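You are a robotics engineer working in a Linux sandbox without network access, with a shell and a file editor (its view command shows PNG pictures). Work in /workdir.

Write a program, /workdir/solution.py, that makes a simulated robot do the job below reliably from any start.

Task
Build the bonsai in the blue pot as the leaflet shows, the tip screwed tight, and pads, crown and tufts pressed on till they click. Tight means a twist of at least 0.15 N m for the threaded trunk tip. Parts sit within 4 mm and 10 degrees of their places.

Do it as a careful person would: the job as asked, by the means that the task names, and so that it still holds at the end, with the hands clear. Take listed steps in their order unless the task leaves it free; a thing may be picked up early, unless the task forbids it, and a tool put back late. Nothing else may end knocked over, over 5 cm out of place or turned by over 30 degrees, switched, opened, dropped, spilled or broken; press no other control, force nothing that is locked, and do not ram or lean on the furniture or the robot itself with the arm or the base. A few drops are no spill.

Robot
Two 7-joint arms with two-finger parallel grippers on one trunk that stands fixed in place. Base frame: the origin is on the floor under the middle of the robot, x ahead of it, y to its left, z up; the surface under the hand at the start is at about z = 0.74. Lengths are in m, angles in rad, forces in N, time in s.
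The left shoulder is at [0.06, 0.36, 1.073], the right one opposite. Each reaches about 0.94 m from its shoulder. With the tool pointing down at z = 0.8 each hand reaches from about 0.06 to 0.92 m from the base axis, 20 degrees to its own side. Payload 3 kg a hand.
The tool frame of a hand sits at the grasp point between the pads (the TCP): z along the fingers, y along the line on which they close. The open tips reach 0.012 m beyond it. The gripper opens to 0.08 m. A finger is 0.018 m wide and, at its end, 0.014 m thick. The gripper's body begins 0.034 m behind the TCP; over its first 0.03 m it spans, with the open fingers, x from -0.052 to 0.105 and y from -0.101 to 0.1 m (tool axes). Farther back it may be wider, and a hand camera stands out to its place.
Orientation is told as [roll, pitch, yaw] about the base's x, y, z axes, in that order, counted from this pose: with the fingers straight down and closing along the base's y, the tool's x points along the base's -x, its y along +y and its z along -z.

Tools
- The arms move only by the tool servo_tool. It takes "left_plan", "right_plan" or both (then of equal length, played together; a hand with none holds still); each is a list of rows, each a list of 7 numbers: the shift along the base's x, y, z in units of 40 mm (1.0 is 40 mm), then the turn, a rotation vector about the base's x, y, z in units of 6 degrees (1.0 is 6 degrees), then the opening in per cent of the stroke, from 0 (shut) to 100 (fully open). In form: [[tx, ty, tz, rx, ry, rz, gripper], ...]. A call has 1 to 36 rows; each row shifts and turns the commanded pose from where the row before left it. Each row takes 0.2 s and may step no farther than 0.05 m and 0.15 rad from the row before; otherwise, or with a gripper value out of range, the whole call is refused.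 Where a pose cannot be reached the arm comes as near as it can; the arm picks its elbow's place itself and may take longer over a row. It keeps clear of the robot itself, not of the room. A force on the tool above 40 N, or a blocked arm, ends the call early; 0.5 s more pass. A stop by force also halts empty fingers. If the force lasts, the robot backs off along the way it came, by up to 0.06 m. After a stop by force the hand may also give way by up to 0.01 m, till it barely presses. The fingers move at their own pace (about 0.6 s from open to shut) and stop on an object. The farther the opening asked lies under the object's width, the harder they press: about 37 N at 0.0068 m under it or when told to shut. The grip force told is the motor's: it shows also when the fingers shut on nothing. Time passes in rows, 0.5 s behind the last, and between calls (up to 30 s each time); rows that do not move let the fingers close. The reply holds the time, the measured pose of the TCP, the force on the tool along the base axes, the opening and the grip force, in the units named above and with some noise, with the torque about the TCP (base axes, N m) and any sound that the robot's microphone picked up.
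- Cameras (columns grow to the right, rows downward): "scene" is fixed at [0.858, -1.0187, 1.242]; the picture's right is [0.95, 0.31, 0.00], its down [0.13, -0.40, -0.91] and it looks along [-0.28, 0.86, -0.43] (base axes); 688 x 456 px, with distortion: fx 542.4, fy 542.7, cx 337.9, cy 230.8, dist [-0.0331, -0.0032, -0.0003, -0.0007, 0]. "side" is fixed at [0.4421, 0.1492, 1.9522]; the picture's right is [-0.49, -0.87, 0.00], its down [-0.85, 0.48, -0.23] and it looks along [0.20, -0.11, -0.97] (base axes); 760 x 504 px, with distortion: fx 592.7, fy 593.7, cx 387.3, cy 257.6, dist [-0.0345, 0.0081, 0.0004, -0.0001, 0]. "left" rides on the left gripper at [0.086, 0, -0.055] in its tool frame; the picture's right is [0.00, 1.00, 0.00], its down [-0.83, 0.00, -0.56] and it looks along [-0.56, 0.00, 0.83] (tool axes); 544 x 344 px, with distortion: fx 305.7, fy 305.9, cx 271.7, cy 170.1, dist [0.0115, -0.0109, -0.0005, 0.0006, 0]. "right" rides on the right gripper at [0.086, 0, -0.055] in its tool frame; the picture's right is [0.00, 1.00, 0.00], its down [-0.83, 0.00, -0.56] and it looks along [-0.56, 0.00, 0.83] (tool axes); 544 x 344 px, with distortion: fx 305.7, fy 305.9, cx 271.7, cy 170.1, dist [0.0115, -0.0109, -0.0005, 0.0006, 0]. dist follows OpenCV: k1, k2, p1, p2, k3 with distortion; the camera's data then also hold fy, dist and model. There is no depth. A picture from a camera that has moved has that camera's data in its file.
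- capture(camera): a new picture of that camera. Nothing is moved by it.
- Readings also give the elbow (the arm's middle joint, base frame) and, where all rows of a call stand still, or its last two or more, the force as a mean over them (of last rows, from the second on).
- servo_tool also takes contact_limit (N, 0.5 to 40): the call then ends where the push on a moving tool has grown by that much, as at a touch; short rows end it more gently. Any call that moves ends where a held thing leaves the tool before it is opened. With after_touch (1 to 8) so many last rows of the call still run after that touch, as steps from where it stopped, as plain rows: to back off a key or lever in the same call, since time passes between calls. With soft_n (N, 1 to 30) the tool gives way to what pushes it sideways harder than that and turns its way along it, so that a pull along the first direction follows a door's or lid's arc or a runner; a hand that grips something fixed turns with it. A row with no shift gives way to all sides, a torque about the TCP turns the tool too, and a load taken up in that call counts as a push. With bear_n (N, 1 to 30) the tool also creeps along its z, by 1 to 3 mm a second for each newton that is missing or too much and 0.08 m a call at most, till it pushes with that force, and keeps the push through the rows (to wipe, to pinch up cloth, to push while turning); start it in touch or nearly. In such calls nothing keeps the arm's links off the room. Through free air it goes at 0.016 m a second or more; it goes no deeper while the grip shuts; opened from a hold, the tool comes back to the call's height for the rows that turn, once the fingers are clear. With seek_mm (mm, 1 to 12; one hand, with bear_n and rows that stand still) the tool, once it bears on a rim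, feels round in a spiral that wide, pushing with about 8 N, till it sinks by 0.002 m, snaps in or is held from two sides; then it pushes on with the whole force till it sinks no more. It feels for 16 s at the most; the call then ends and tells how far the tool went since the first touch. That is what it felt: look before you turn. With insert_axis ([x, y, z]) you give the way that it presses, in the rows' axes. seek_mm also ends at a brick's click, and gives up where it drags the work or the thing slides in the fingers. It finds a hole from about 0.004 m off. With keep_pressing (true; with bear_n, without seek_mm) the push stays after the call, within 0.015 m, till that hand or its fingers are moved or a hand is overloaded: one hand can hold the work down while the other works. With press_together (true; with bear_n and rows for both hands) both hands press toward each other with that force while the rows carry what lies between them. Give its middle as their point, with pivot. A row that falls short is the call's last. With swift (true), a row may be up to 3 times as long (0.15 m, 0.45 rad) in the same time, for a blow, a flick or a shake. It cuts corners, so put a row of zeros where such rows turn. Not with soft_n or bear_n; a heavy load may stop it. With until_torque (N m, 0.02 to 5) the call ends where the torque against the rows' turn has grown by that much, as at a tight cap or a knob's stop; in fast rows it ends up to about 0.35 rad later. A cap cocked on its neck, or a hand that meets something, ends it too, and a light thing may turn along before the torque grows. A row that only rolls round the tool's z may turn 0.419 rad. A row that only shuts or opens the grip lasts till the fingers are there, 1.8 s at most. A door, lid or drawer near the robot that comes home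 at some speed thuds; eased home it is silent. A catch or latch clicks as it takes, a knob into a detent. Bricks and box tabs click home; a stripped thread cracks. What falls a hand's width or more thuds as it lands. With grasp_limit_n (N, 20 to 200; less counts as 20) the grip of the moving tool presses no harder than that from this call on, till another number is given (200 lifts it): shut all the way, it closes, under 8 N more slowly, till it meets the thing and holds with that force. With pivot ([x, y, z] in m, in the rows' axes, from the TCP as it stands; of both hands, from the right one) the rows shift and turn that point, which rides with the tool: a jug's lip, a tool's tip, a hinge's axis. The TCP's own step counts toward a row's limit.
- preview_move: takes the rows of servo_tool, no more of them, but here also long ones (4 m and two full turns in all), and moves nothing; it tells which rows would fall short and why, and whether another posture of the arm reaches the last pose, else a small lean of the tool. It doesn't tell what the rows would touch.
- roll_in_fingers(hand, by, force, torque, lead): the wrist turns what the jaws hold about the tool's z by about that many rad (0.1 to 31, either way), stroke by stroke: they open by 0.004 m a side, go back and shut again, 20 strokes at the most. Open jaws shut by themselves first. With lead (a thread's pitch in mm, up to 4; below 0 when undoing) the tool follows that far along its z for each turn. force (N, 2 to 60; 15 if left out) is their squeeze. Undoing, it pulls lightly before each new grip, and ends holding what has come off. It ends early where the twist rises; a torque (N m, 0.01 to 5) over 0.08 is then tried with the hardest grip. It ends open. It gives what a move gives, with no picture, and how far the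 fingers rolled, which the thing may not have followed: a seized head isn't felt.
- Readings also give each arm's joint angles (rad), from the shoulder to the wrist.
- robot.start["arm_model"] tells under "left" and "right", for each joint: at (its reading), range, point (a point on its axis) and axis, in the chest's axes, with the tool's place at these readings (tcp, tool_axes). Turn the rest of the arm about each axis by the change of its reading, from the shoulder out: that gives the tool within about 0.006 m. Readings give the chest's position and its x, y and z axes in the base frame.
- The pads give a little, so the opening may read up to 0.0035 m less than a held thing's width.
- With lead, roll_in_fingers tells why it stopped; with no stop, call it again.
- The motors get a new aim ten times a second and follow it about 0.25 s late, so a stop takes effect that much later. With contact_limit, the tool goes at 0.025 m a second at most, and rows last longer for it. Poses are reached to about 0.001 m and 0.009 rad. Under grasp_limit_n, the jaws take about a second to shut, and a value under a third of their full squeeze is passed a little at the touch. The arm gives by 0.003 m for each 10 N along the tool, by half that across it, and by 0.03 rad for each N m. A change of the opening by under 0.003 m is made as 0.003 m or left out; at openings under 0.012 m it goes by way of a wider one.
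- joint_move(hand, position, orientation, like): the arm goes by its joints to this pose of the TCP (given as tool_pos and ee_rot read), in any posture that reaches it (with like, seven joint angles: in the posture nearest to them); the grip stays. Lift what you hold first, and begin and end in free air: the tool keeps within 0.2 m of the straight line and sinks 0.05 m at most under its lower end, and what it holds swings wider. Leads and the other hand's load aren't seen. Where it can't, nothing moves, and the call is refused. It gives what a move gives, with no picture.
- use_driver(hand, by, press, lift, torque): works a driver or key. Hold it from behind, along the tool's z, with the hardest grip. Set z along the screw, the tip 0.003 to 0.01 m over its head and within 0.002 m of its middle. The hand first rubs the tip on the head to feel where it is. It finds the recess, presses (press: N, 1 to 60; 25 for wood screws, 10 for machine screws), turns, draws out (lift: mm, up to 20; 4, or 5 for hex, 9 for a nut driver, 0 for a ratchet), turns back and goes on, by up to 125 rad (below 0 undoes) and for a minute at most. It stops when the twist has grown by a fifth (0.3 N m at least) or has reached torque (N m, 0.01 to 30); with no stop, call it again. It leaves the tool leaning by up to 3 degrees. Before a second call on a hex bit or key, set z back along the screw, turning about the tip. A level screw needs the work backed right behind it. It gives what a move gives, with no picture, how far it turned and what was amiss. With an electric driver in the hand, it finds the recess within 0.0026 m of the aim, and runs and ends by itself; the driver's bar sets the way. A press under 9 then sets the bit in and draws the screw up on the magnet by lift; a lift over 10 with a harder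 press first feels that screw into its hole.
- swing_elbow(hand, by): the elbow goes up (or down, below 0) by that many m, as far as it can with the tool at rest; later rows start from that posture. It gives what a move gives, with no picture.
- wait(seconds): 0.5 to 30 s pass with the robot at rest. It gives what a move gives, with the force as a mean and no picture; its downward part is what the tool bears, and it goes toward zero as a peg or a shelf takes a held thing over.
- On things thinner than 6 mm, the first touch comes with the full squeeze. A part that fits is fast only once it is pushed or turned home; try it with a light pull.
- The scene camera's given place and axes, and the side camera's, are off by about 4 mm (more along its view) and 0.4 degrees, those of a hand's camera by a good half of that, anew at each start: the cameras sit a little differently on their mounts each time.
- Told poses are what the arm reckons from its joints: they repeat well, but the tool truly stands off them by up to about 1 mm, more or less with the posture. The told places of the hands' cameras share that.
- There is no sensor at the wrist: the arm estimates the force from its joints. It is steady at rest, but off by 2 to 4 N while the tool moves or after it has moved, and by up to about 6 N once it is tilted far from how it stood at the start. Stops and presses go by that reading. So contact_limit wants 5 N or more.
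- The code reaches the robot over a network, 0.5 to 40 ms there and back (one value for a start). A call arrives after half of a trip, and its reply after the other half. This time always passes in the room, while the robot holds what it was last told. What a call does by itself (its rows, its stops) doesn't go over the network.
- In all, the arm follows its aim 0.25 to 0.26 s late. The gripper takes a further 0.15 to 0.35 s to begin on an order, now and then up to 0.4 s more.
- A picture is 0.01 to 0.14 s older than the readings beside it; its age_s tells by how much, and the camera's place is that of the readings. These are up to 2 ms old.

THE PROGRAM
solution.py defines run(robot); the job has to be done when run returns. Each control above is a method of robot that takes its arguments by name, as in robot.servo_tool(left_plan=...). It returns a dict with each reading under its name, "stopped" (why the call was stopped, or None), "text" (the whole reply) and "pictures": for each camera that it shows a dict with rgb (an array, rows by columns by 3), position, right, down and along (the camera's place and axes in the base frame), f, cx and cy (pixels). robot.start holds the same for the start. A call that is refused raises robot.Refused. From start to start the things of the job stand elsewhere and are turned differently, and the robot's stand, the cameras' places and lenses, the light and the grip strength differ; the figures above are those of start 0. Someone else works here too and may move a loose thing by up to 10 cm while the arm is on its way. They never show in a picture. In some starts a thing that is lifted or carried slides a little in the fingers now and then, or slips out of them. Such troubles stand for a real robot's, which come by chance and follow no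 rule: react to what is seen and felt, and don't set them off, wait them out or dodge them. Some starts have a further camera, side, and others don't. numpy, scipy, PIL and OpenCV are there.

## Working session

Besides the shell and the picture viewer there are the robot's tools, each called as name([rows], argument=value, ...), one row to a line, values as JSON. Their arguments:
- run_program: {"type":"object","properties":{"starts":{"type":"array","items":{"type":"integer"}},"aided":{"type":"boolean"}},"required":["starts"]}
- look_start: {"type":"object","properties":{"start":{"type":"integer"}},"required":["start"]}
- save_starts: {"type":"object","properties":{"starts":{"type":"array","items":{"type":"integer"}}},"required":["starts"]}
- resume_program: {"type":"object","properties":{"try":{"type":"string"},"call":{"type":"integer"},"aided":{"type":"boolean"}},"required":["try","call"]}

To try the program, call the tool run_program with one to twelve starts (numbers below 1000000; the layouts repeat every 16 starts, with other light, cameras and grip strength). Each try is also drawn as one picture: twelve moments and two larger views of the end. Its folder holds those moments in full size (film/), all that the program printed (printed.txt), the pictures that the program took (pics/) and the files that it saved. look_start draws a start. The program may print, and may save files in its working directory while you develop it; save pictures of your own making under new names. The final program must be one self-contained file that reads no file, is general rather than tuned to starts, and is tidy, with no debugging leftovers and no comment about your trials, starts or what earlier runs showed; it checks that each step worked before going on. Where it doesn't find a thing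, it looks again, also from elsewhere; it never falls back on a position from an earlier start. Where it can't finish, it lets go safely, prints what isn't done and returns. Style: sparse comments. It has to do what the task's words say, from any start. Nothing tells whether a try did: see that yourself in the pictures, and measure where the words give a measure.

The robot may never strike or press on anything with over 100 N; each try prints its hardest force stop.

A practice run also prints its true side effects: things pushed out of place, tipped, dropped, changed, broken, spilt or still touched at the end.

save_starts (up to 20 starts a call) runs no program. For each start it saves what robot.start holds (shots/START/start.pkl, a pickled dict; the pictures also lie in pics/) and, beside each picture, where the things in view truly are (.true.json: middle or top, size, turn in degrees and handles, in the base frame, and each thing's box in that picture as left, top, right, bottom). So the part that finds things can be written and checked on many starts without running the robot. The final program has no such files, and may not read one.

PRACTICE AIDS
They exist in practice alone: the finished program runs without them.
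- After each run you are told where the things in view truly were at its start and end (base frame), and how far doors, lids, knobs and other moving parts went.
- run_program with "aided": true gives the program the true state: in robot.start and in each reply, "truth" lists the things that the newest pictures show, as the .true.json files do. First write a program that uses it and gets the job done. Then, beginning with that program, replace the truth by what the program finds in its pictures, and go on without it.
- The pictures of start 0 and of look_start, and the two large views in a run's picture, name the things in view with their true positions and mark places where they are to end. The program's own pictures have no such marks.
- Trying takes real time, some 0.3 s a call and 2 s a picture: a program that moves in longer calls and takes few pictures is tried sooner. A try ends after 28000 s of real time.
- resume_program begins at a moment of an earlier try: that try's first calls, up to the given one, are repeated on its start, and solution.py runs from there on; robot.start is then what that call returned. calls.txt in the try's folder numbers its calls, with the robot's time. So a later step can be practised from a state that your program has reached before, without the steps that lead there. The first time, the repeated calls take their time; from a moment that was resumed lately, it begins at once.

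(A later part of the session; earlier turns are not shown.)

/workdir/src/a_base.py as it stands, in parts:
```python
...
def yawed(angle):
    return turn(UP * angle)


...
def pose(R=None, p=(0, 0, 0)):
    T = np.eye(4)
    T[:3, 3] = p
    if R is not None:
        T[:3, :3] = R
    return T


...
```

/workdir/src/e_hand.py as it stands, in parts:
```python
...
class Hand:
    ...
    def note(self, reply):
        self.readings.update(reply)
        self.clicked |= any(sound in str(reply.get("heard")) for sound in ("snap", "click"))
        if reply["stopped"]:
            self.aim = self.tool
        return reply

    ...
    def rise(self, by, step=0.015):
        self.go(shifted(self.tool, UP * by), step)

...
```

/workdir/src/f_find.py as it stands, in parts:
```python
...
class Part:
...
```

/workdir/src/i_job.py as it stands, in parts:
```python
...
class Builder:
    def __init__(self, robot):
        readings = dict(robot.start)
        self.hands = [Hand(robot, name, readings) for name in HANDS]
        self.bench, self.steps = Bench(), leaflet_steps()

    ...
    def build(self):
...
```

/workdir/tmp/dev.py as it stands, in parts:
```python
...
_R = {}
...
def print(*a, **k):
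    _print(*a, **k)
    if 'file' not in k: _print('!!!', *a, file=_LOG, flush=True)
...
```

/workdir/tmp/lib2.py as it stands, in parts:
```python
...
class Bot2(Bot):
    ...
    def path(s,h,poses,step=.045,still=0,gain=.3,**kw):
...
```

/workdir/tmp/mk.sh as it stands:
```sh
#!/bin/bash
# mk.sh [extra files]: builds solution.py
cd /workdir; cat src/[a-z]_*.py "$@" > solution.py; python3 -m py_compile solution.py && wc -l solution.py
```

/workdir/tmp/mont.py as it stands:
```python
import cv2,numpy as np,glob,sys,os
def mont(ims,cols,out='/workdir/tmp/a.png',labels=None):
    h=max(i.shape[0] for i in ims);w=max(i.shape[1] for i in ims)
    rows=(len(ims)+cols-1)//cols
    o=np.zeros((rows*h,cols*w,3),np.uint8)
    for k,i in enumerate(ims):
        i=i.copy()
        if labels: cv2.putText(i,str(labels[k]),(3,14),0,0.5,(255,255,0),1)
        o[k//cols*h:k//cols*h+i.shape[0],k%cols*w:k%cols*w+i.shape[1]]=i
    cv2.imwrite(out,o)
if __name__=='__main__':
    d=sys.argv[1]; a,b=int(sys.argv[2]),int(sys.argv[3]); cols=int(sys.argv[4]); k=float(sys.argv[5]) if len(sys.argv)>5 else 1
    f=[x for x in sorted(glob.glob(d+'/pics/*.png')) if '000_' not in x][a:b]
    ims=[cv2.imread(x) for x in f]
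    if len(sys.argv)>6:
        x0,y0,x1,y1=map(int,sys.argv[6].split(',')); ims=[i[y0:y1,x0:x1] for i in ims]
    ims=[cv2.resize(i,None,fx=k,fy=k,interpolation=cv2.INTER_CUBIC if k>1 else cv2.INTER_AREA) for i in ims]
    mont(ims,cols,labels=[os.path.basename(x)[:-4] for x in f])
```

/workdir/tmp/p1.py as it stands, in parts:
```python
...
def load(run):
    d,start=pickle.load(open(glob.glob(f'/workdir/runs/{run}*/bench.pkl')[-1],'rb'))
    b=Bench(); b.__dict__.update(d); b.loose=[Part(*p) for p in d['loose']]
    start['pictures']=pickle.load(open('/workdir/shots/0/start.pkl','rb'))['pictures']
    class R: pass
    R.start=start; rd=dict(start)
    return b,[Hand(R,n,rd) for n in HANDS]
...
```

resume_program(try="runs/024_start1", call=356)

```text
start 1: the program ran to its end; ended at 911 s after 28 calls; force stops 0; side effects: none; picture: runs/026_start1/film.png
truly, at the start (base frame, m): glazed pot middle [0.608, -0.198, 0.839], turned -112.0 degrees; large rock middle [0.46, -0.063, 0.76], turned -94.0 degrees; medium rock middle [0.291, -0.326, 0.755], turned 125.0 degrees; small rock middle [0.41, -0.093, 0.753], turned 151.0 degrees; thickest trunk section middle [0.479, 0.131, 0.768], turned 174.0 degrees; thick trunk section middle [0.493, 0.235, 0.768], turned -12.0 degrees; medium trunk section middle [0.353, 0.042, 0.758], turned -100.0 degrees; thin trunk section middle [0.648, 0.205, 0.768], turned 119.0 degrees; thinnest trunk section middle [0.525, 0.342, 0.759], turned 37.0 degrees; blossom tuft middle [0.316, -0.103, 0.75], turned -55.0 degrees; blossom tuft middle [0.369, -0.256, 0.75], turned 116.0 degrees; foliage pad middle [0.442, -0.325, 0.75], turned -92.0 degrees; foliage pad middle [0.366, -0.405, 0.75],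 turned 144.0 degrees; foliage pad middle [0.629, -0.533, 0.75], turned 93.0 degrees; foliage pad middle [0.377, -0.502, 0.75], turned 146.0 degrees; foliage pad middle [0.309, -0.627, 0.75], turned -169.0 degrees
truly, at the end (base frame, m): glazed pot middle [0.607, -0.185, 0.839], turned -104.0 degrees; large rock middle [0.561, -0.24, 0.797], turned -99.0 degrees; medium rock middle [0.616, -0.263, 0.792], turned -128.0 degrees; small rock middle [0.59, -0.107, 0.79], turned 132.0 degrees; thickest trunk section middle [0.639, -0.139, 0.817], turned -104.0 degrees; thick trunk section middle [0.62, -0.226, 0.843], turned -104.0 degrees; medium trunk section middle [0.655, -0.187, 0.869], turned -103.0 degrees; thin trunk section middle [0.632, -0.16, 0.895], turned -105.0 degrees; thinnest trunk section middle [0.618, -0.2, 0.921], turned -105.0 degrees; blossom tuft middle [0.578, -0.141, 0.796], turned -134.0 degrees; blossom tuft middle [0.563, -0.199, 0.796], turned 128.0 degrees; foliage pad middle [0.442, -0.325, 0.75], turned -92.0 degrees; foliage pad middle [0.366, -0.405, 0.75], turned 144.0 degrees; foliage pad middle [0.629, -0.533, 0.75], turned 93.0 degrees; foliage pad middle [0.377, -0.502, 0.75], turned 146.0 degrees; foliage pad middle [0.309, -0.627, 0.75], turned -169.0 degrees
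-1.543 None None None None
882.4 [0.625, -0.1816, 0.9481] 1.756 [2.0, 0.9, 1.9] [-0.28, 0.24, 0.03] 0.0245 23.3 -1.501 None None None None
883.7 [0.625, -0.1816, 0.9481] 1.719 [-0.2, 0.6, 3.3] [-0.19, 0.26, 0.09] 0.0242 22.9 -1.464 None None None None
885.1 [0.6249, -0.1814, 0.9481] 1.674 [1.1, 0.5, 2.2] [-0.06, 0.25, 0.11] 0.0242 22.9 -1.419 None None None None
886.4 [0.6249, -0.1816, 0.9481] 1.631 [0.2, -0.9, 2.1] [-0.12, -0.04, 0.08] 0.0242 22.9 -1.379 None None None None
887.7 [0.6249, -0.1814, 0.9481] 1.588 [-1.0, -0.4, 2.3] [-0.05, -0.06, 0.1] 0.0242 22.8 -1.337 None None None None
889.1 [0.6249, -0.1815, 0.9481] 1.548 [-0.1, -0.1, 2.1] [-0.09, 0.29, 0.11] 0.0242 22.9 -1.299 None None None None
890.4 [0.6249, -0.1814, 0.9481] 1.508 [0.8, 0.5, 0.2] [-0.11, 0.12, 0.16] 0.0242 23.2 -1.258 None None None None
891.8 [0.6248, -0.1815, 0.9481] 1.466 [1.2, 1.5, 0.0] [-0.16, 0.05, 0.06] 0.0242 22.9 -1.218 None None None None
893.1 [0.6249, -0.1815, 0.9481] 1.424 [2.0, 0.8, 0.8] [-0.11, 0.1, -0.03] 0.0242 22.3 -1.176 None None None None
894.2 [0.6248, -0.1815, 0.948] 1.422 [1.4, 0.4, 0.6] [-0.12, 0.24, 0.0] 0.0381 0.0 -1.176 None None None None
895.4 [0.6248, -0.1815, 0.9481] 1.422 [1.3, 0.2, 0.9] [-0.09, 0.23, 0.0] 0.0381 0.1 -1.176 None None None None
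896.7 [0.6247, -0.1813, 0.9478] 1.969 [0.7, -0.7, 1.0] [0.08, 0.07, 0.07] 0.0381 0.1 -1.698 None None None None
897.9 [0.625, -0.1813, 0.948] 1.969 [2.7, -0.1, 1.0] [0.01, 0.11, 0.07] 0.0245 22.6 -1.698 None None None None
899.0 [0.625, -0.1813, 0.948] 1.969 [2.9, -0.3, 1.0] [0.03, 0.09, 0.07] 0.0245 23.2 -1.698 None None None None
903.7 [0.6249, -0.1812, 0.9481] 1.597 [2.6, -0.2, 0.9] [0.13, 0.12, 0.0] 0.0242 23.3 -1.337 stopped in row 13 (right hand): the torque grew by the amoun None None None
904.9 [0.6249, -0.1812, 0.9481] 1.599 [2.9, 0.0, 0.8] [0.07, 0.23, 0.08] 0.0242 22.5 -1.339 None None None None
905.8 [0.6249, -0.1812, 0.948] 1.599 [0.9, -0.3, 0.6] [0.11, 0.11, 0.12] 0.0381 0.1 -1.339 None None None None
907.0 [0.6249, -0.1812, 0.9481] 1.599 [0.8, -0.3, 0.7] [0.11, 0.09, 0.11] 0.0381 0.1 -1.339 None None None None
free
908.3 [0.625, -0.1814, 0.9479] 2.147 [0.7, 0.0, 0.1] [-0.01, 0.11, 0.0] 0.0381 0.1 -1.862 None None None None
909.8 [0.6249, -0.1813, 0.9479] 2.044 [0.8, 0.8, 1.6] [-0.1, 0.08, 0.12] 0.0381 0.1 -1.763 stopped in row 4 (right hand): the torque grew by the amount None None None
910.9 [0.6249, -0.1813, 0.948] 2.044 [0.9, 1.4, 1.7] [-0.16, 0.09, 0.11] 0.0381 0.1 -1.765 None None None None
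```

```bash
cd /workdir; head -12 runs/026_start1/printed.txt | cut -c1-220
```

```text
696.4 [0.6251, -0.18, 0.9495] 1.339 [1.1, -0.1, 1.0] [-0.02, 0.19, 0.12] 0.0245 23.2 -1.082 None None None None
761.3 [0.6248, -0.1815, 0.9476] -1.981 [1.5, 0.4, 1.1] [-0.15, 0.22, -0.1] 0.0384 0.0 2.066 None None 19.024 7
836.0 [0.6245, -0.1814, 0.9489] -0.258 [1.8, -0.4, 0.9] [0.01, 0.2, 0.06] 0.0384 0.1 0.284 None None 11.362 8
876.1 [0.6247, -0.1817, 0.9481] 1.292 [1.4, 0.4, 0.7] [-0.02, 0.23, 0.05] 0.0384 0.0 -1.058 the twist at the wrist rose to the torque asked for None 5.777 5
877.4 [0.6245, -0.1815, 0.9477] 1.841 [0.4, 1.4, 1.6] [-0.12, 0.15, 0.11] 0.0384 0.0 -1.581 None None None None
878.6 [0.625, -0.1815, 0.9479] 1.839 [0.1, 1.4, 1.4] [-0.18, -0.03, 0.09] 0.0245 23.2 -1.58 None None None None
879.7 [0.625, -0.1815, 0.948] 1.839 [-0.3, 1.3, 1.4] [-0.18, -0.1, 0.09] 0.0245 22.7 -1.58 None None None None
881.0 [0.625, -0.1816, 0.9481] 1.801 [2.4, 0.3, 1.9] [-0.16, 0.32, 0.06] 0.0245 23.5 -1.543 None None None None
882.4 [0.625, -0.1816, 0.9481] 1.756 [2.0, 0.9, 1.9] [-0.28, 0.24, 0.03] 0.0245 23.3 -1.501 None None None None
883.7 [0.625, -0.1816, 0.9481] 1.719 [-0.2, 0.6, 3.3] [-0.19, 0.26, 0.09] 0.0242 22.9 -1.464 None None None None
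885.1 [0.6249, -0.1814, 0.9481] 1.674 [1.1, 0.5, 2.2] [-0.06, 0.25, 0.11] 0.0242 22.9 -1.419 None None None None
886.4 [0.6249, -0.1816, 0.9481] 1.631 [0.2, -0.9, 2.1] [-0.12, -0.04, 0.08] 0.0242 22.9 -1.379 None None None None
```

```bash
cd /workdir; cat > solution.py <<'E'
import numpy as np
def run(robot):
    def show(r):
        c=robot.capture(camera='right')
        tr=[(t['name'][:9],t['centre'],t['yaw'],t['tilt']) for t in c['truth'] if 'tip' in t['name'] or 'pot' in t['name']]
        print(r['t'],r['right_tool_pos'][2],round(np.degrees(r['right_ee_rot'][2])),r['right_force'][2],r['right_moment'][2],r['right_gripper_width'],r['right_finger_force'],str(r.get('stopped'))[:30],r.get('heard'),r.get('fingers rolled'),r.get('strokes'),tr, flush=True)
        return r
    print([t['name'] for t in robot.capture(camera='right')['truth']])
    for k in range(8):
        r=show(robot.roll_in_fingers(hand='right', by=6.3, lead=1.5, torque=0.25))
        if r['stopped']: break
    robot.servo_tool(right_plan=[[0,0,0,0,0,0,48]]*2)
    for rep in range(2):
        show(robot.servo_tool(right_plan=[[0,0,0,0,0,0,0]]))
        for k in range(4):
            show(robot.servo_tool(right_plan=[[0,0,0,0,0,-0.5,0]]*3+[[0,0,0,0,0,0,0]]*3))
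        robot.servo_tool(right_plan=[[0,0,0,0,0,0,48]])
        show(robot.servo_tool(right_plan=[[0,0,0,0,0,1,48]]*6))
E
```

```text
(no output)
```

resume_program(try="runs/024_start1", call=356, aided=true)

```text
start 1: the program ran to its end; ended at 959 s after 42 calls; force stops 0; side effects: none; picture: runs/027_start1/film.png
truly, at the start (base frame, m): glazed pot middle [0.608, -0.198, 0.839], turned -112.0 degrees; large rock middle [0.46, -0.063, 0.76], turned -94.0 degrees; medium rock middle [0.291, -0.326, 0.755], turned 125.0 degrees; small rock middle [0.41, -0.093, 0.753], turned 151.0 degrees; thickest trunk section middle [0.479, 0.131, 0.768], turned 174.0 degrees; thick trunk section middle [0.493, 0.235, 0.768], turned -12.0 degrees; medium trunk section middle [0.353, 0.042, 0.758], turned -100.0 degrees; thin trunk section middle [0.648, 0.205, 0.768], turned 119.0 degrees; thinnest trunk section middle [0.525, 0.342, 0.759], turned 37.0 degrees; blossom tuft middle [0.316, -0.103, 0.75], turned -55.0 degrees; blossom tuft middle [0.369, -0.256, 0.75], turned 116.0 degrees; foliage pad middle [0.442, -0.325, 0.75], turned -92.0 degrees; foliage pad middle [0.366, -0.405, 0.75], turned 144.0 degrees; foliage pad middle [0.629, -0.533, 0.75], turned 93.0 degrees; foliage pad middle [0.377, -0.502, 0.75], turned 146.0 degrees; foliage pad middle [0.309, -0.627, 0.75], turned -169.0 degrees
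truly, at the end (base frame, m): glazed pot middle [0.608, -0.185, 0.839], turned -105.0 degrees; large rock middle [0.56, -0.24, 0.797], turned -99.0 degrees; medium rock middle [0.616, -0.263, 0.792], turned -128.0 degrees; small rock middle [0.591, -0.107, 0.79], turned 132.0 degrees; thickest trunk section middle [0.639, -0.139, 0.817], turned -105.0 degrees; thick trunk section middle [0.62, -0.226, 0.843], turned -104.0 degrees; medium trunk section middle [0.655, -0.187, 0.869], turned -103.0 degrees; thin trunk section middle [0.633, -0.16, 0.895], turned -105.0 degrees; thinnest trunk section middle [0.618, -0.2, 0.921], turned -105.0 degrees; blossom tuft middle [0.578, -0.14, 0.796], turned -134.0 degrees; blossom tuft middle [0.563, -0.198, 0.796], turned 128.0 degrees; foliage pad middle [0.442, -0.325, 0.75], turned -92.0 degrees; foliage pad middle [0.366, -0.405, 0.75], turned 144.0 degrees; foliage pad middle [0.629, -0.533, 0.75], turned 93.0 degrees; foliage pad middle [0.377, -0.502, 0.75], turned 146.0 degrees; foliage pad middle [0.309, -0.627, 0.75], turned -169.0 degrees
['glazed pot', 'large rock', 'medium rock', 'small rock', 'thickest trunk section', 'thick trunk section', 'medium trunk section', 'thin trunk section', 'thinnest trunk section', 'blossom tuft', 'blossom tuft', 'foliage pad', 'foliage pad', 'foliage pad', 'foliage pad', 'foliage pad']
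715.9 0.9482 -104 1.1 0.07 0.0384 0.1 None None 6.301 3 [('glazed po', [0.607, -0.185, 0.839], -104.0, 0)]
744.6 0.9471 -105 1.1 0.08 0.0384 0.0 None None 6.301 3 [('glazed po', [0.607, -0.185, 0.839], -104.0, 0)]
773.3 0.946 -106 0.0 0.09 0.0387 0.1 None None 6.301 3 [('glazed po', [0.607, -0.185, 0.839], -104.0, 0)]
802.1 0.9449 -107 0.6 -0.01 0.0387 0.1 None None 6.301 3 [('glazed po', [0.607, -0.185, 0.839], -104.0, 0)]
845.3 0.9445 -108 0.4 0.04 0.0387 0.1 None None 6.301 5 [('glazed po', [0.607, -0.185, 0.839], -105.0, 0)]
886.7 0.9441 72 0.7 0.09 0.0387 0.0 None None 6.301 4 [('glazed po', [0.607, -0.185, 0.839], -105.0, 0)]
935.1 0.9442 -153 0.7 0.07 0.0387 0.1 the twist at the wrist rose to None 3.892 7 [('glazed po', [0.608, -0.185, 0.839], -105.0, 0)]
937.2 0.9442 -153 0.5 0.11 0.0248 23.1 None None None None [('glazed po', [0.608, -0.185, 0.839], -105.0, 0)]
939.0 0.9441 -162 0.2 0.07 0.0248 23.0 None None None None [('glazed po', [0.608, -0.185, 0.839], -105.0, 0)]
940.8 0.9441 -171 0.3 0.08 0.0245 23.0 None None None None [('glazed po', [0.608, -0.185, 0.839], -105.0, 0)]
942.5 0.944 -180 1.2 0.16 0.0242 22.9 None None None None [('glazed po', [0.608, -0.185, 0.839], -105.0, 0)]
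944.3 0.944 171 1.0 -0.02 0.0242 23.0 None None None None [('glazed po', [0.608, -0.185, 0.839], -105.0, 0)]
947.2 0.9444 -153 0.5 0.02 0.0384 0.1 None None None None [('glazed po', [0.608, -0.185, 0.839], -105.0, 0)]
948.4 0.9444 -153 0.7 0.14 0.0248 22.9 None None None None [('glazed po', [0.608, -0.185, 0.839], -105.0, 0)]
950.2 0.9443 -162 0.3 0.05 0.0248 23.3 None None None None [('glazed po', [0.608, -0.185, 0.839], -105.0, 0)]
952.0 0.9443 -171 1.2 0.14 0.0245 23.0 None None None None [('glazed po', [0.608, -0.185, 0.839], -105.0, 0)]
953.8 0.9442 180 1.5 0.1 0.0242 23.2 None None None None [('glazed po', [0.608, -0.185, 0.839], -105.0, 0)]
955.6 0.9442 171 2.4 0.07 0.0242 23.3 None None None None [('glazed po', [0.608, -0.185, 0.839], -105.0, 0)]
958.5 0.9445 -153 1.2 0.01 0.0384 0.1 None None None None [('glazed po', [0.608, -0.185, 0.839], -105.0, 0)]
```

```bash
cd /workdir; head -8 runs/027_start1/printed.txt | cut -c1-260
```

```text
['glazed pot', 'large rock', 'medium rock', 'small rock', 'thickest trunk section', 'thick trunk section', 'medium trunk section', 'thin trunk section', 'thinnest trunk section', 'blossom tuft', 'blossom tuft', 'foliage pad', 'foliage pad', 'foliage pad', 'fol
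715.9 0.9482 -104 1.1 0.07 0.0384 0.1 None None 6.301 3 [('glazed po', [0.607, -0.185, 0.839], -104.0, 0)]
744.6 0.9471 -105 1.1 0.08 0.0384 0.0 None None 6.301 3 [('glazed po', [0.607, -0.185, 0.839], -104.0, 0)]
773.3 0.946 -106 0.0 0.09 0.0387 0.1 None None 6.301 3 [('glazed po', [0.607, -0.185, 0.839], -104.0, 0)]
802.1 0.9449 -107 0.6 -0.01 0.0387 0.1 None None 6.301 3 [('glazed po', [0.607, -0.185, 0.839], -104.0, 0)]
845.3 0.9445 -108 0.4 0.04 0.0387 0.1 None None 6.301 5 [('glazed po', [0.607, -0.185, 0.839], -105.0, 0)]
886.7 0.9441 72 0.7 0.09 0.0387 0.0 None None 6.301 4 [('glazed po', [0.607, -0.185, 0.839], -105.0, 0)]
935.1 0.9442 -153 0.7 0.07 0.0387 0.1 the twist at the wrist rose to None 3.892 7 [('glazed po', [0.608, -0.185, 0.839], -105.0, 0)]
```

```bash
cd /workdir; cat > solution.py <<'E'
import numpy as np,re
def run(robot):
    for k in range(2):
        r=robot.roll_in_fingers(hand='right', by=15, lead=1.5, torque=0.25)
        print(r['t'],r['right_tool_pos'],r['stopped'],r['fingers rolled'],r['strokes'],r['right_joint angles'][6])
    def back(r):
        n=int(round((r['right_joint angles'][6]+1.5)/0.3))
        r=robot.servo_tool(right_plan=[[0,0,0,0,0,0,48]])
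        if n: r=robot.servo_tool(right_plan=[[0,0,0,0,0,np.sign(n)*2.86,48]]*abs(n))
        return r
    for grip in (48,0):
      for rate in (0.5,1.4):
        out=[]
        for tq in ((0.08,0.12,0.16,0.2) if grip else (0.16,0.2,0.24,0.28,0.32,0.38,0.45)):
            if r['right_joint angles'][6]>0.5 or not out: 
                r=back(r); r=robot.servo_tool(right_plan=[[0,0,0,0,0,0,grip]])
            r=robot.servo_tool(right_plan=[[0,0,0,0,0,-rate,grip]]*(14 if rate<1 else 8),until_torque=tq)
            m=re.search(r'row (\d+)',str(r['stopped']))
            out.append((tq,m and int(m.group(1)),r['right_moment'][2],r.get('heard')))
        print(r['t'],grip,rate,out,flush=True)
    r=back(r)
    for k in range(6):
        r=robot.servo_tool(right_plan=[[0,0,0,0,0,-3.8,48]]*2)
        c=robot.capture(camera='right'); print(len(c['truth']),[(t['name'][:9],t['centre'],t['yaw'],t['tilt']) for t in c['truth'] if 'tip' in t['name'] or 'pot' in t['name']])
E
```

```text
(no output)
```

resume_program(try="runs/024_start1", call=356, aided=true)

```text
start 1: the program ran to its end; ended at 916 s after 65 calls; force stops 0; side effects: none; picture: runs/028_start1/film.png
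truly, at the start (base frame, m): glazed pot middle [0.608, -0.198, 0.839], turned -112.0 degrees; large rock middle [0.46, -0.063, 0.76], turned -94.0 degrees; medium rock middle [0.291, -0.326, 0.755], turned 125.0 degrees; small rock middle [0.41, -0.093, 0.753], turned 151.0 degrees; thickest trunk section middle [0.479, 0.131, 0.768], turned 174.0 degrees; thick trunk section middle [0.493, 0.235, 0.768], turned -12.0 degrees; medium trunk section middle [0.353, 0.042, 0.758], turned -100.0 degrees; thin trunk section middle [0.648, 0.205, 0.768], turned 119.0 degrees; thinnest trunk section middle [0.525, 0.342, 0.759], turned 37.0 degrees; blossom tuft middle [0.316, -0.103, 0.75], turned -55.0 degrees; blossom tuft middle [0.369, -0.256, 0.75], turned 116.0 degrees; foliage pad middle [0.442, -0.325, 0.75], turned -92.0 degrees; foliage pad middle [0.366, -0.405, 0.75], turned 144.0 degrees; foliage pad middle [0.629, -0.533, 0.75], turned 93.0 degrees; foliage pad middle [0.377, -0.502, 0.75], turned 146.0 degrees; foliage pad middle [0.309, -0.627, 0.75], turned -169.0 degrees
truly, at the end (base frame, m): glazed pot middle [0.607, -0.185, 0.839], turned -105.0 degrees; large rock middle [0.56, -0.24, 0.797], turned -99.0 degrees; medium rock middle [0.616, -0.263, 0.792], turned -128.0 degrees; small rock middle [0.591, -0.107, 0.79], turned 132.0 degrees; thickest trunk section middle [0.639, -0.139, 0.817], turned -105.0 degrees; thick trunk section middle [0.62, -0.226, 0.843], turned -104.0 degrees; medium trunk section middle [0.655, -0.187, 0.869], turned -103.0 degrees; thin trunk section middle [0.632, -0.16, 0.895], turned -105.0 degrees; thinnest trunk section middle [0.618, -0.201, 0.921], turned -105.0 degrees; blossom tuft middle [0.578, -0.14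, 0.796], turned -134.0 degrees; blossom tuft middle [0.563, -0.199, 0.796], turned 128.0 degrees; foliage pad middle [0.442, -0.325, 0.75], turned -92.0 degrees; foliage pad middle [0.366, -0.405, 0.75], turned 144.0 degrees; foliage pad middle [0.629, -0.533, 0.75], turned 93.0 degrees; foliage pad middle [0.377, -0.502, 0.75], turned 146.0 degrees; foliage pad middle [0.309, -0.627, 0.75], turned -169.0 degrees
748.9 [0.6249, -0.1814, 0.9472] None 14.992 6 1.316
810.2 [0.6245, -0.1813, 0.945] None 11.537 6 0.353
831.4 48 0.5 [(0.08, None, 0.07, None), (0.12, None, 0.07, None), (0.16, None, 0.12, None), (0.2, None, 0.13, None)]
846.7 48 1.4 [(0.08, 8, 0.05, None), (0.12, None, 0.02, None), (0.16, None, 0.06, None), (0.2, None, -0.05, None)]
878.5 0 0.5 [(0.16, 3, -0.08, None), (0.2, 3, -0.03, None), (0.24, 9, 0.02, None), (0.28, 9, 0.07, None), (0.32, None, 0.08, None), (0.38, None, 0.01, None), (0.45, None, 0.14, None)]
906.9 0 1.4 [(0.16, 4, 0.11, None), (0.2, None, 0.16, None), (0.24, 2, -0.12, None), (0.28, 6, 0.05, None), (0.32, None, 0.25, None), (0.38, None, 0.1, None), (0.45, None, 0.17, None)]
16 [('glazed po', [0.607, -0.185, 0.839], -105.0, 0)]
16 [('glazed po', [0.607, -0.185, 0.839], -105.0, 0)]
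16 [('glazed po', [0.607, -0.185, 0.839], -105.0, 0)]
16 [('glazed po', [0.607, -0.185, 0.839], -105.0, 0)]
16 [('glazed po', [0.607, -0.185, 0.839], -105.0, 0)]
16 [('glazed po', [0.607, -0.185, 0.839], -105.0, 0)]
```

```bash
cd /workdir; cat > tmp/res24.py <<'E'
def run(robot):
    import glob
    B = Builder.__new__(Builder)
    d, start = _pickle.load(open('/workdir/runs/024_start1/bench.pkl', 'rb'))
    start['pictures'] = _pickle.load(open('/workdir/shots/1/start.pkl', 'rb'))['pictures']
    now = robot.start
    class R:
        def __getattr__(s, k): return getattr(robot, k)
    r = R(); r.start = start
    B.__init__(r)
    B.hands[0].readings.update(now)
    b = B.bench; b.__dict__.update(d); b.loose = [Part(*p) for p in d['loose'] if p[0] in ('pad', 'crown')]
    b.built = B.steps[:11]; b.pot = pose(yawed(np.radians(-104.5)), [.6073, -.1855, b.floor])
    V = _pickle.load(open('/workdir/runs/024_start1/dev.pkl', 'rb'))['views']
    for h in B.hands:
        v = [v for v in V.values() if v[0] == h.name][-1]; h.mount[:] = v[2]; h.gain[:] = v[3]; h.aim = h.tool
    hand = B.hands[1]
    for k in range(2): hand.note(robot.roll_in_fingers(hand='right', by=15, lead=1.5, torque=0.25))
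    hand.aim, hand.opening = hand.tool, 0.04
    hand.rise(LOW)
    B.take_stock = B.make_room = lambda: None
    B.steps = B.steps[11:]
    try: B.build()
    finally: _pickle.dump({k: _R.get(k) for k in ('views', 'fits')}, open('dev.pkl', 'wb'))
E
ls shots/1; tmp/mk.sh tmp/dev.py tmp/res24.py
```

```text
pics
start.pkl
1684 solution.py
```

resume_program(try="runs/024_start1", call=356)

```text
start 1: the program ran to its end; ended at 1181 s after 213 calls; force stops 0; side effects: none; picture: runs/029_start1/film.png
truly, at the start (base frame, m): glazed pot middle [0.608, -0.198, 0.839], turned -112.0 degrees; large rock middle [0.46, -0.063, 0.76], turned -94.0 degrees; medium rock middle [0.291, -0.326, 0.755], turned 125.0 degrees; small rock middle [0.41, -0.093, 0.753], turned 151.0 degrees; thickest trunk section middle [0.479, 0.131, 0.768], turned 174.0 degrees; thick trunk section middle [0.493, 0.235, 0.768], turned -12.0 degrees; medium trunk section middle [0.353, 0.042, 0.758], turned -100.0 degrees; thin trunk section middle [0.648, 0.205, 0.768], turned 119.0 degrees; thinnest trunk section middle [0.525, 0.342, 0.759], turned 37.0 degrees; blossom tuft middle [0.316, -0.103, 0.75], turned -55.0 degrees; blossom tuft middle [0.369, -0.256, 0.75], turned 116.0 degrees; foliage pad middle [0.442, -0.325, 0.75], turned -92.0 degrees; foliage pad middle [0.366, -0.405, 0.75], turned 144.0 degrees; foliage pad middle [0.629, -0.533, 0.75], turned 93.0 degrees; foliage pad middle [0.377, -0.502, 0.75], turned 146.0 degrees; foliage pad middle [0.309, -0.627, 0.75], turned -169.0 degrees
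truly, at the end (base frame, m): glazed pot middle [0.606, -0.186, 0.839], turned -105.0 degrees; large rock middle [0.559, -0.24, 0.797], turned -99.0 degrees; medium rock middle [0.615, -0.264, 0.792], turned -128.0 degrees; small rock middle [0.589, -0.108, 0.79], turned 132.0 degrees; thickest trunk section middle [0.638, -0.14, 0.817], turned -105.0 degrees; thick trunk section middle [0.619, -0.226, 0.843], turned -103.0 degrees; medium trunk section middle [0.654, -0.187, 0.869], turned -103.0 degrees; thin trunk section middle [0.631, -0.161, 0.895], turned -104.0 degrees; thinnest trunk section middle [0.617, -0.201, 0.921], turned -104.0 degrees; blossom tuft middle [0.576, -0.141, 0.796], turned -134.0 degrees; blossom tuft middle [0.561, -0.199, 0.796], turned 128.0 degrees; foliage pad middle [0.624, -0.075, 0.836], turned -91.0 degrees; foliage pad middle [0.69, -0.225, 0.888], turned 174.0 degrees; foliage pad middle [0.637, -0.274, 0.862], turned 65.0 degrees; foliage pad middle [0.698, -0.168, 0.888], turned -63.0 degrees; foliage pad middle [0.603, -0.23, 0.94], turned 1.0 degrees
pad on the red section: no clear way for the left arm
The bonsai is built.
```

```bash
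cd /workdir; cut -c1-220 runs/029_start1/log.txt
```

```text
[820|1] == pad on the red section
[820|2] plan pad left cost 0.64 lean 15 c 4.6 drop 0 from [ 396.2 -180.   757.5] z[0.26, 0.0, -0.97] h180.0 to [ 679.2 -103.6  843. ] z[-0.09, -0.24, -0.97] h70.0
[836|3]     travel left [-0.   0.1  0.1]mm [ 0.3  0.1 -0.3]deg ik [1.08, 0.49, -0.04, 1.98, -0.39, 0.57, 1.36] real [2.1, 1.03, -1.16, 1.92, 0.98, 0.82, 0.5]
[836|3]    part [1] [ 1.3 -2.  -0. ]mm [-0.  0.  0.]deg share 1.00 n110
[838|3]    part [1, 2] [-0.3 -0.1 -0.3]mm [-0.  0. -0.]deg share 1.00 n248
[846|3]   took pad w 0.0484 hold vs plan [ 0.1 -0.3  0.2]mm [-0.2  0.   0.4]deg
[855|6]    hold [3] [ 0.5 -0.5  0.4]mm [ 0.   0.4 -0. ]deg share 0.93 n116
[855|6]    seat [3] [ 0.1  0.3 -0.1]mm [ 0.  -0.   0.4]deg share 0.72 n831
[855|7]    seat [3] [-0.1 -0.5 -0.1]mm [ 0.  -0.2  0.4]deg share 0.47 n176
[857|7]    seat [3, 4] [-0.2 -0.3 -0.3]mm [ 0. -0. -0.]deg share 0.72 n1487
[857|7]    seat [3, 4] [-0.  -0.4  0.1]mm [-0.  -0.2  0.4]deg share 0.62 n397
[861|7]   lowered to 1.3 (asked -2) off [0.3 0.8 1.3]mm [-0.   0.1 -0. ]deg F [0.1, 3.1, 5.5] w 0.0484
[861|7]     left stopped: None | heard snap F [-5.8, 6.3, 19.5] []
[863|7]   pressed 19 seek 0 off [0.8 0.8 0.2]mm [-0.1  0.1 -0. ]deg F [-5.8, 6.3, 19.5] w 0.0484
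[867|7] == pad on the red section
[867|8] plan pad left cost 0.67 lean -15 c 4.6 drop 0 from [ 438.9 -324.4  757.5] z[0.22, -0.13, -0.97] h-30.0 to [624.6 -74.  843. ] z[0.22, -0.13, -0.97] h-30.0
!!! pad on the red section: no clear way for the left arm
[874|9] == pad on the red section
[874|11] plan pad left cost 0.67 lean -15 c 4.6 drop 0 from [ 438.9 -324.4  757.5] z[0.22, -0.13, -0.97] h-30.0 to [624.6 -74.  843. ] z[0.22, -0.13, -0.97] h-30.0
[881|11]    part [5] [ 2.7  0.4 -0. ]mm [-0. -0. -0.]deg share 1.00 n94
[884|11]    part [5, 6] [ 0.2  0.2 -0.1]mm [-0.  0. -0.]deg share 1.00 n227
[892|11]   took pad w 0.0487 hold vs plan [-0.3 -0.   0.3]mm [ 0.1 -0.  -0. ]deg
[898|13]    hold [7] [-0.3 -0.5  0.1]mm [-0.   0.2 -0. ]deg share 0.99 n98
[898|13]    seat [7] [0.5 0.1 0.3]mm [-0.1 -0.  -0.1]deg share 0.63 n777
[898|13]    seat [7] [-0.   0.1  0.1]mm [ 0.  -0.   0.3]deg share 0.50 n106
[900|13]    seat [7, 8] [-0.2  0.4  0.1]mm [-0.1  0.   0. ]deg share 0.62 n1449
[900|13]    seat [7, 8] [-0.  -0.1  0.1]mm [ 0.1 -0.   0.2]deg share 0.47 n238
[903|13]   lowered to 1.2 (asked -2) off [ 0.4 -0.1  1.2]mm [ 0.1 -0.1  0.3]deg F [-1.3, 0.9, 3.1] w 0.0487
[903|13]     left stopped: None | heard snap F [-7.8, 4.8, 19.2] []
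[905|13]   pressed 19 seek 0 off [ 0.2  0.2 -0. ]mm [-0.1 -0.4  0.3]deg F [-7.8, 4.8, 19.2] w 0.0487
[909|13] == pad on the yellow section
[909|14] plan pad right cost 0.66 lean -0 c 7.0 drop 0 from [ 467.5 -407.5  755.1] z[0.0, 0.0, -1.0] h110.0 to [ 578.3 -276.6  866.6] z[-0.0, 0.0, -1.0] h-150.0
[917|14]     travel left [ 0.  -0.4 -0.3]mm [ 0.1 -0.  -0.1]deg ik [-0.38, -0.84, -0.04, 2.77, -0.03, 1.21, -0.39] real [1.9, 1.09, -2.46, 2.73, 0.6, 1.43, -0.99]
[921|14]    part [9] [0.1 0.7 0. ]mm [-0.  0.  0.]deg share 1.00 n104
[924|14]    part [9, 10] [-0.   0.5 -0.1]mm [0. 0. 0.]deg share 0.99 n247
[932|14]   took pad w 0.049 hold vs plan [-0.2  0.2  0.1]mm [0.1 0.2 0.1]deg
[937|15]    hold [11] [ 1.  -0.2  0.3]mm [-0.  -0.4 -0. ]deg share 1.00 n82
[937|15]    seat [11] [-0.9 -0.6 -0.1]mm [-0.   0.  -0.1]deg share 0.78 n726
[937|15]    seat [11] [ 0.2 -0.1 -0. ]mm [ 0.1 -0.   0.5]deg share 0.72 n167
[940|15]    seat [11, 12] [0.1 0.1 0.2]mm [ 0.   0.  -0.1]deg share 0.81 n1333
[940|15]    seat [11, 12] [ 0.1 -0.2 -0. ]mm [0.  0.1 0.5]deg share 0.64 n243
[944|15]   lowered to 1.1 (asked -2) off [-0.1  0.6  1.1]mm [ 0.1 -0.  -0.1]deg F [-0.1, -0.1, 5.9] w 0.0487
[946|15]   pressed 19 seek 0 off [0.4 0.5 0.7]mm [ 0.  -0.2 -0. ]deg F [-4.0, -0.2, 18.6] w 0.0487
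[946|15]     right stopped: None | heard snap F [-2.5, -1.1, 21.8] []
[948|15]   pressed 24 seek 0 off [ 1.1  0.2 -3.1]mm [ 0.1 -0.5 -0.3]deg F [-2.5, -1.1, 21.8] w 0.0487
[952|15] == pad on the yellow section
[952|15] plan pad right cost 0.27 lean -0 c 7.0 drop 0 from [ 627.5 -532.5  755.1] z[0.0, 0.0, -1.0] h180.0 to [ 635.8 -273.5  866.6] z[0.0, 0.0, -1.0] h150.0
[956|16]    part [13] [ 0.3 -0.5  0. ]mm [-0. -0.  0.]deg share 1.00 n104
[958|16]    part [13, 14] [-0.3 -0.2  0. ]mm [-0. -0. -0.]deg share 1.00 n246
[967|16]   took pad w 0.0493 hold vs plan [0.6 0.2 0.2]mm [-0.2  0.1  0.1]deg
[970|16]    hold [15] [ 0.3 -0.6  0.1]mm [-0.  -0.1  0. ]deg share 1.00 n86
[970|16]    seat [15] [-0.8  0.4  0.8]mm [-0. -0.  1.]deg share 0.68 n579
[970|16]    seat [15] [ 0.3 -0.7 -0. ]mm [ 0.1 -0.  -0.1]deg share 0.61 n128
[972|16]    seat [15, 16] [-0.1 -0.1  1.2]mm [-0. -0. -0.]deg share 0.74 n1371
[972|16]    seat [15, 16] [ 0.7 -0.6 -0.1]mm [ 0.2  0.  -0.2]deg share 0.72 n322
[973|16]     right stopped: stopped in row 8 (right hand): the force on the tool changed by as muc | heard None F [-1.9, 2.6, 3.0] []
[975|16]   lowered to 0.8 (asked -2) off [-0.1  1.1  0.8]mm [-0.2  0.1  0.1]deg F [-1.9, 2.6, 3.0] w 0.0493
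[977|16]   pressed 19 seek 0 off [0.1 1.2 0.4]mm [ 0.  -0.2  0.1]deg F [-5.9, 3.3, 18.2] w 0.0493
[977|16]     right stopped: None | heard snap F [-5.1, 1.4, 22.5] []
[979|16]   pressed 24 seek 0 off [ 1.1  0.8 -3.3]mm [-0.  -0.3 -0.1]deg F [-5.1, 1.4, 22.5] w 0.0493
[983|16] == pad on the blue section
[983|18] plan pad right cost 1.18 lean -30 c 3.1 drop 0 from [ 367.5 -405.   759. ] z[-0.5, 0.0, -0.87] h180.0 to [ 691.2 -223.3  896.5] z[-0.43, -0.25, -0.87] h-150.0
[989|19]    part [17] [ 0.1  0.3 -0. ]mm [-0.  0. -0.]deg share 1.00 n94
[992|19]    part [17, 18] [ 0.1 -0.  -0. ]mm [-0. -0. -0.]deg share 0.99 n232
[1001|19]   took pad w 0.0487 hold vs plan [ 0.1 -0.  -0.1]mm [ 0.1 -0.   0. ]deg
[1006|19]    hold [19] [-0.1 -0.1  0. ]mm [-0.  0.  0.]deg share 0.99 n87
[1006|19]    seat [19] [ 0.4 -0.1  0. ]mm [ 0.  0. -1.]deg share 0.62 n600
[1006|19]    seat [19] [0.4 0.1 0. ]mm [-0.   0.   1.8]deg share 0.57 n49
[1008|20]    seat [19, 20] [0.  0.  0.3]mm [ 0. -0. -0.]deg share 0.61 n1291
[1008|20]    seat [19, 20] [0.5 0.2 0.1]mm [-0.   0.   1.7]deg share 0.60 n108
[1009|20]     right stopped: stopped in row 8 (right hand): the force on the tool changed by as muc | heard None F [0.5, 1.2, 3.7] []
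[1012|20]   lowered to 1.4 (asked -2) off [0.4 0.1 1.4]mm [0.1 0.1 0. ]deg F [0.5, 1.2, 3.7] w 0.0487
[1014|20]   pressed 19 seek 0 off [0.5 0.1 1.1]mm [ 0.1 -0.  -0.1]deg F [-3.6, -1.4, 18.9] w 0.0487
[1014|20]     right stopped: None | heard snap F [-2.5, -1.2, 23.6] []
[1016|20]   pressed 24 seek 0 off [ 1.6 -0.5 -0.6]mm [ 0.2 -0.3 -0.2]deg F [-2.5, -1.2, 23.6] w 0.0487
[1020|20] == pad on the blue section
[1020|21] plan pad right cost 0.93 lean -0 c 7.0 drop 0 from [ 375.  -500.   755.1] z[0.0, 0.0, -1.0] h80.0 to [ 699.  -169.9  892.6] z[-0.0, 0.0, -1.0] h-130.0
[1028|21]    part [21] [ 1.6 -1.2 -0. ]mm [-0.  0. -0.]deg share 1.00 n104
[1031|21]    part [21, 22] [-0.  0. -0.]mm [-0.  0. -0.]deg share 1.00 n246
[1039|21]   took pad w 0.049 hold vs plan [-0.1 -0.1  0.2]mm [-0.1 -0.1  0. ]deg
[1046|22]    hold [23] [0.5 0.3 0.2]mm [ 0.  -0.1  0. ]deg share 1.00 n82
[1046|22]    seat [23] [ 0.8  0.7 -0.6]mm [-0.1 -0.   0.7]deg share 0.69 n376
[1046|22]    seat [23] [-0.1 -0.3 -0. ]mm [-0.  -0.   0.8]deg share 0.90 n114
[1047|22]    seat [23, 24] [ 0.3 -0.  -0.5]mm [-0.1 -0.1  0.1]deg share 0.63 n852
[1047|22]    seat [23, 24] [-0.1 -0.5  0.1]mm [ 0.  -0.1  0.7]deg share 0.90 n265
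[1049|22]     right stopped: stopped in row 7 (right hand): the force on the tool changed by as muc | heard None F [1.2, -0.1, 0.7] []
[1051|22]   lowered to 7.7 (asked -2) off [ 0.2 -0.5  7.7]mm [ 0.1 -0.1 -0. ]deg F [1.2, -0.1, 0.7] w 0.049
[1051|22]     right stopped: stopped in row 3 (right hand): it sank and bears again, or is held fro | heard snap F [0.9, -0.3, 1.4] [(' first touch', [-0.0016, -0.0011, -0.0013])]
[1057|22]   pressed 19 seek 4 off [-1.4 -1.4  0.5]mm [ 0.3 -0.4 -0. ]deg F [0.9, -0.3, 1.4] w 0.049
[1060|22] == pad on the white section
[1060|23] plan pad right cost 0.28 lean -0 c 7.0 drop 0 from [ 417.5 -637.5  755.1] z[0.0, 0.0, -1.0] h60.0 to [ 630.2 -124.3  918.6] z[0.0, 0.0, -1.0] h-120.0
[1068|23]    part [25] [ 2.1 -4.   0.1]mm [-0.  0. -0.]deg share 1.00 n103
[1070|23]    part [25, 26] [ 0.3  0.2 -0.1]mm [-0.  0. -0.]deg share 1.00 n247
[1078|23]   took pad w 0.0484 hold vs plan [-0.4 -0.1  0.3]mm [-0.1  0.2  0. ]deg
[1086|24]    hold [27] [1.4 0.3 0.4]mm [ 0.  -0.6  0. ]deg share 0.97 n86
[1086|24]    seat [27] [-1.  -1.  -0.3]mm [-0.  -0.  -0.2]deg share 0.65 n323
[1086|25]    seat [27] [-0.1 -0.1 -0.1]mm [ 0.   0.  -0.1]deg share 0.58 n31
[1088|25]    seat [27, 28] [ 0.   0.1 -0.3]mm [-0.  0. -0.]deg share 0.64 n730
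[1088|25]    seat [27, 28] [-0.1 -0.1 -0.1]mm [ 0.  -0.  -0.1]deg share 0.71 n68
[1091|25]     right stopped: stopped in row 8 (right hand): the force on the tool changed by as muc | heard None F [1.3, -0.3, 2.8] []
[1094|25]   lowered to 1.7 (asked -2) off [0.5 0.1 1.7]mm [-0.1  0.   0.3]deg F [1.3, -0.3, 2.8] w 0.0484
[1094|25]     right stopped: None | heard snap F [-2.6, -0.6, 18.5] []
[1096|25]   pressed 19 seek 0 off [0.7 0.4 0.4]mm [ 0.1 -0.1  0.3]deg F [-2.6, -0.6, 18.5] w 0.0484
[1099|25] == pad on the orange section
[1099|25] plan pad right cost 0.80 lean -0 c 7.0 drop 0 from [ 307.5 -625.   755.1] z[0.0, 0.0, -1.0] h60.0 to [ 603.7 -230.1  944.6] z[-0.0, 0.0, -1.0] h-130.0
[1110|26]    part [29] [ 0.4 -1.9  0. ]mm [-0. -0. -0.]deg share 1.00 n104
[1113|26]    part [29, 30] [ 0.2  0.3 -0.2]mm [ 0. -0.  0.]deg share 0.99 n247
[1123|26]   took pad w 0.049 hold vs plan [ 0.4  0.1 -0.7]mm [-0.   0.2 -0.3]deg
[1129|26]    hold [31] [1.  0.  0.3]mm [-0.  -0.3 -0. ]deg share 0.95 n82
[1129|26]    seat [31] [-1.  -0.3 -0.2]mm [-0.  -0.  -0.5]deg share 0.61 n493
[1129|26]    seat [31] [-0.  -0.1 -0. ]mm [ 0. -0.  0.]deg share 0.53 n19
[1132|27]    seat [31, 32] [ 0.1 -0.  -0.1]mm [-0.   0.  -0.1]deg share 0.63 n1068
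[1132|27]    seat [31, 32] [-0.2 -0.   0. ]mm [-0.  -0.   0.3]deg share 0.68 n50
[1135|27]   lowered to 1.2 (asked -2) off [0.4 0.  1.2]mm [-0.1 -0.2  0. ]deg F [1.5, 1.6, 9.1] w 0.049
[1135|27]     right stopped: None | heard snap F [-2.4, -0.6, 19.9] []
[1137|27]   pressed 19 seek 0 off [ 0.6  0.1 -0. ]mm [ 0.  -0.3  0.2]deg F [-2.4, -0.6, 19.9] w 0.049
[1141|27] == crown on the tip
[1141|27] plan crown right cost 0.02 lean -0 c 9.5 drop 0 from [ 745.  -402.5  754.6] z[0.0, 0.0, -1.0] h180.0 to [ 623.  -182.1  972.1] z[-0.0, 0.0, -1.0] h-100.0
[1145|27]    part [33] [-2.3  0.2  0. ]mm [ 0.  0. -0.]deg share 0.88 n112
[1148|27]    part [33, 34] [-0.  -0.1  0.5]mm [ 0. -0.  0.]deg share 0.89 n267
[1156|27]   took crown w 0.0552 hold vs plan [-0.4 -0.  -0.1]mm [-0.  -0.  -0.1]deg
[1160|28]    hold [35] [ 0.5 -0.   0.1]mm [-0.  -0.3  0. ]deg share 0.99 n81
[1160|28]    seat [35] [-0.   0.4 -0.2]mm [-0. -0. -0.]deg share 0.84 n283
[1160|28]    seat [35] [ 0.1 -0.3 -0.1]mm [ 0.  0. -0.]deg share 0.32 n34
[1162|28]    seat [35, 36] [ 0.1  0.4 -0.3]mm [-0. -0. -0.]deg share 0.83 n604
[1162|28]    seat [35, 36] [ 0.1 -0.6 -0.3]mm [ 0.1  0.  -0. ]deg share 0.48 n54
[1164|28]     right stopped: stopped in row 5 (right hand): the force on the tool changed by as muc | heard None F [0.3, -0.4, 1.5] []
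[1166|28]   lowered to 10.7 (asked -2) off [-0.4 -0.3 10.7]mm [-0.1 -0.4 -0.3]deg F [0.3, -0.4, 1.5] w 0.0552
[1166|28]     right stopped: stopped in row 3 (right hand): it sank and bears again, or is held fro | heard snap F [0.3, 0.4, 2.1] [(' first touch', [0.0, -0.005, -0.0102])]
[1171|28]   pressed 19 seek 4 off [-0.2 -5.   0.4]mm [ 1.2 -0.3 -0.3]deg F [0.3, 0.4, 2.1] w 0.0549
!!! The bonsai is built.
```

```bash
cd /workdir; python3 - <<'E'
import cv2,glob,sys
sys.path.insert(0,'tmp')
from mont import mont
f=sorted(glob.glob('runs/029_start1/pics/*.png'))
print(f[-4:])
ims=[cv2.resize(cv2.imread(x),None,fx=1.3,fy=1.3,interpolation=cv2.INTER_CUBIC) for x in f[-4:]]
mont(ims,2)
E
```

```text
['runs/029_start1/pics/598_right.png', 'runs/029_start1/pics/602_right.png', 'runs/029_start1/pics/609_right.png', 'runs/029_start1/pics/611_right.png']
```

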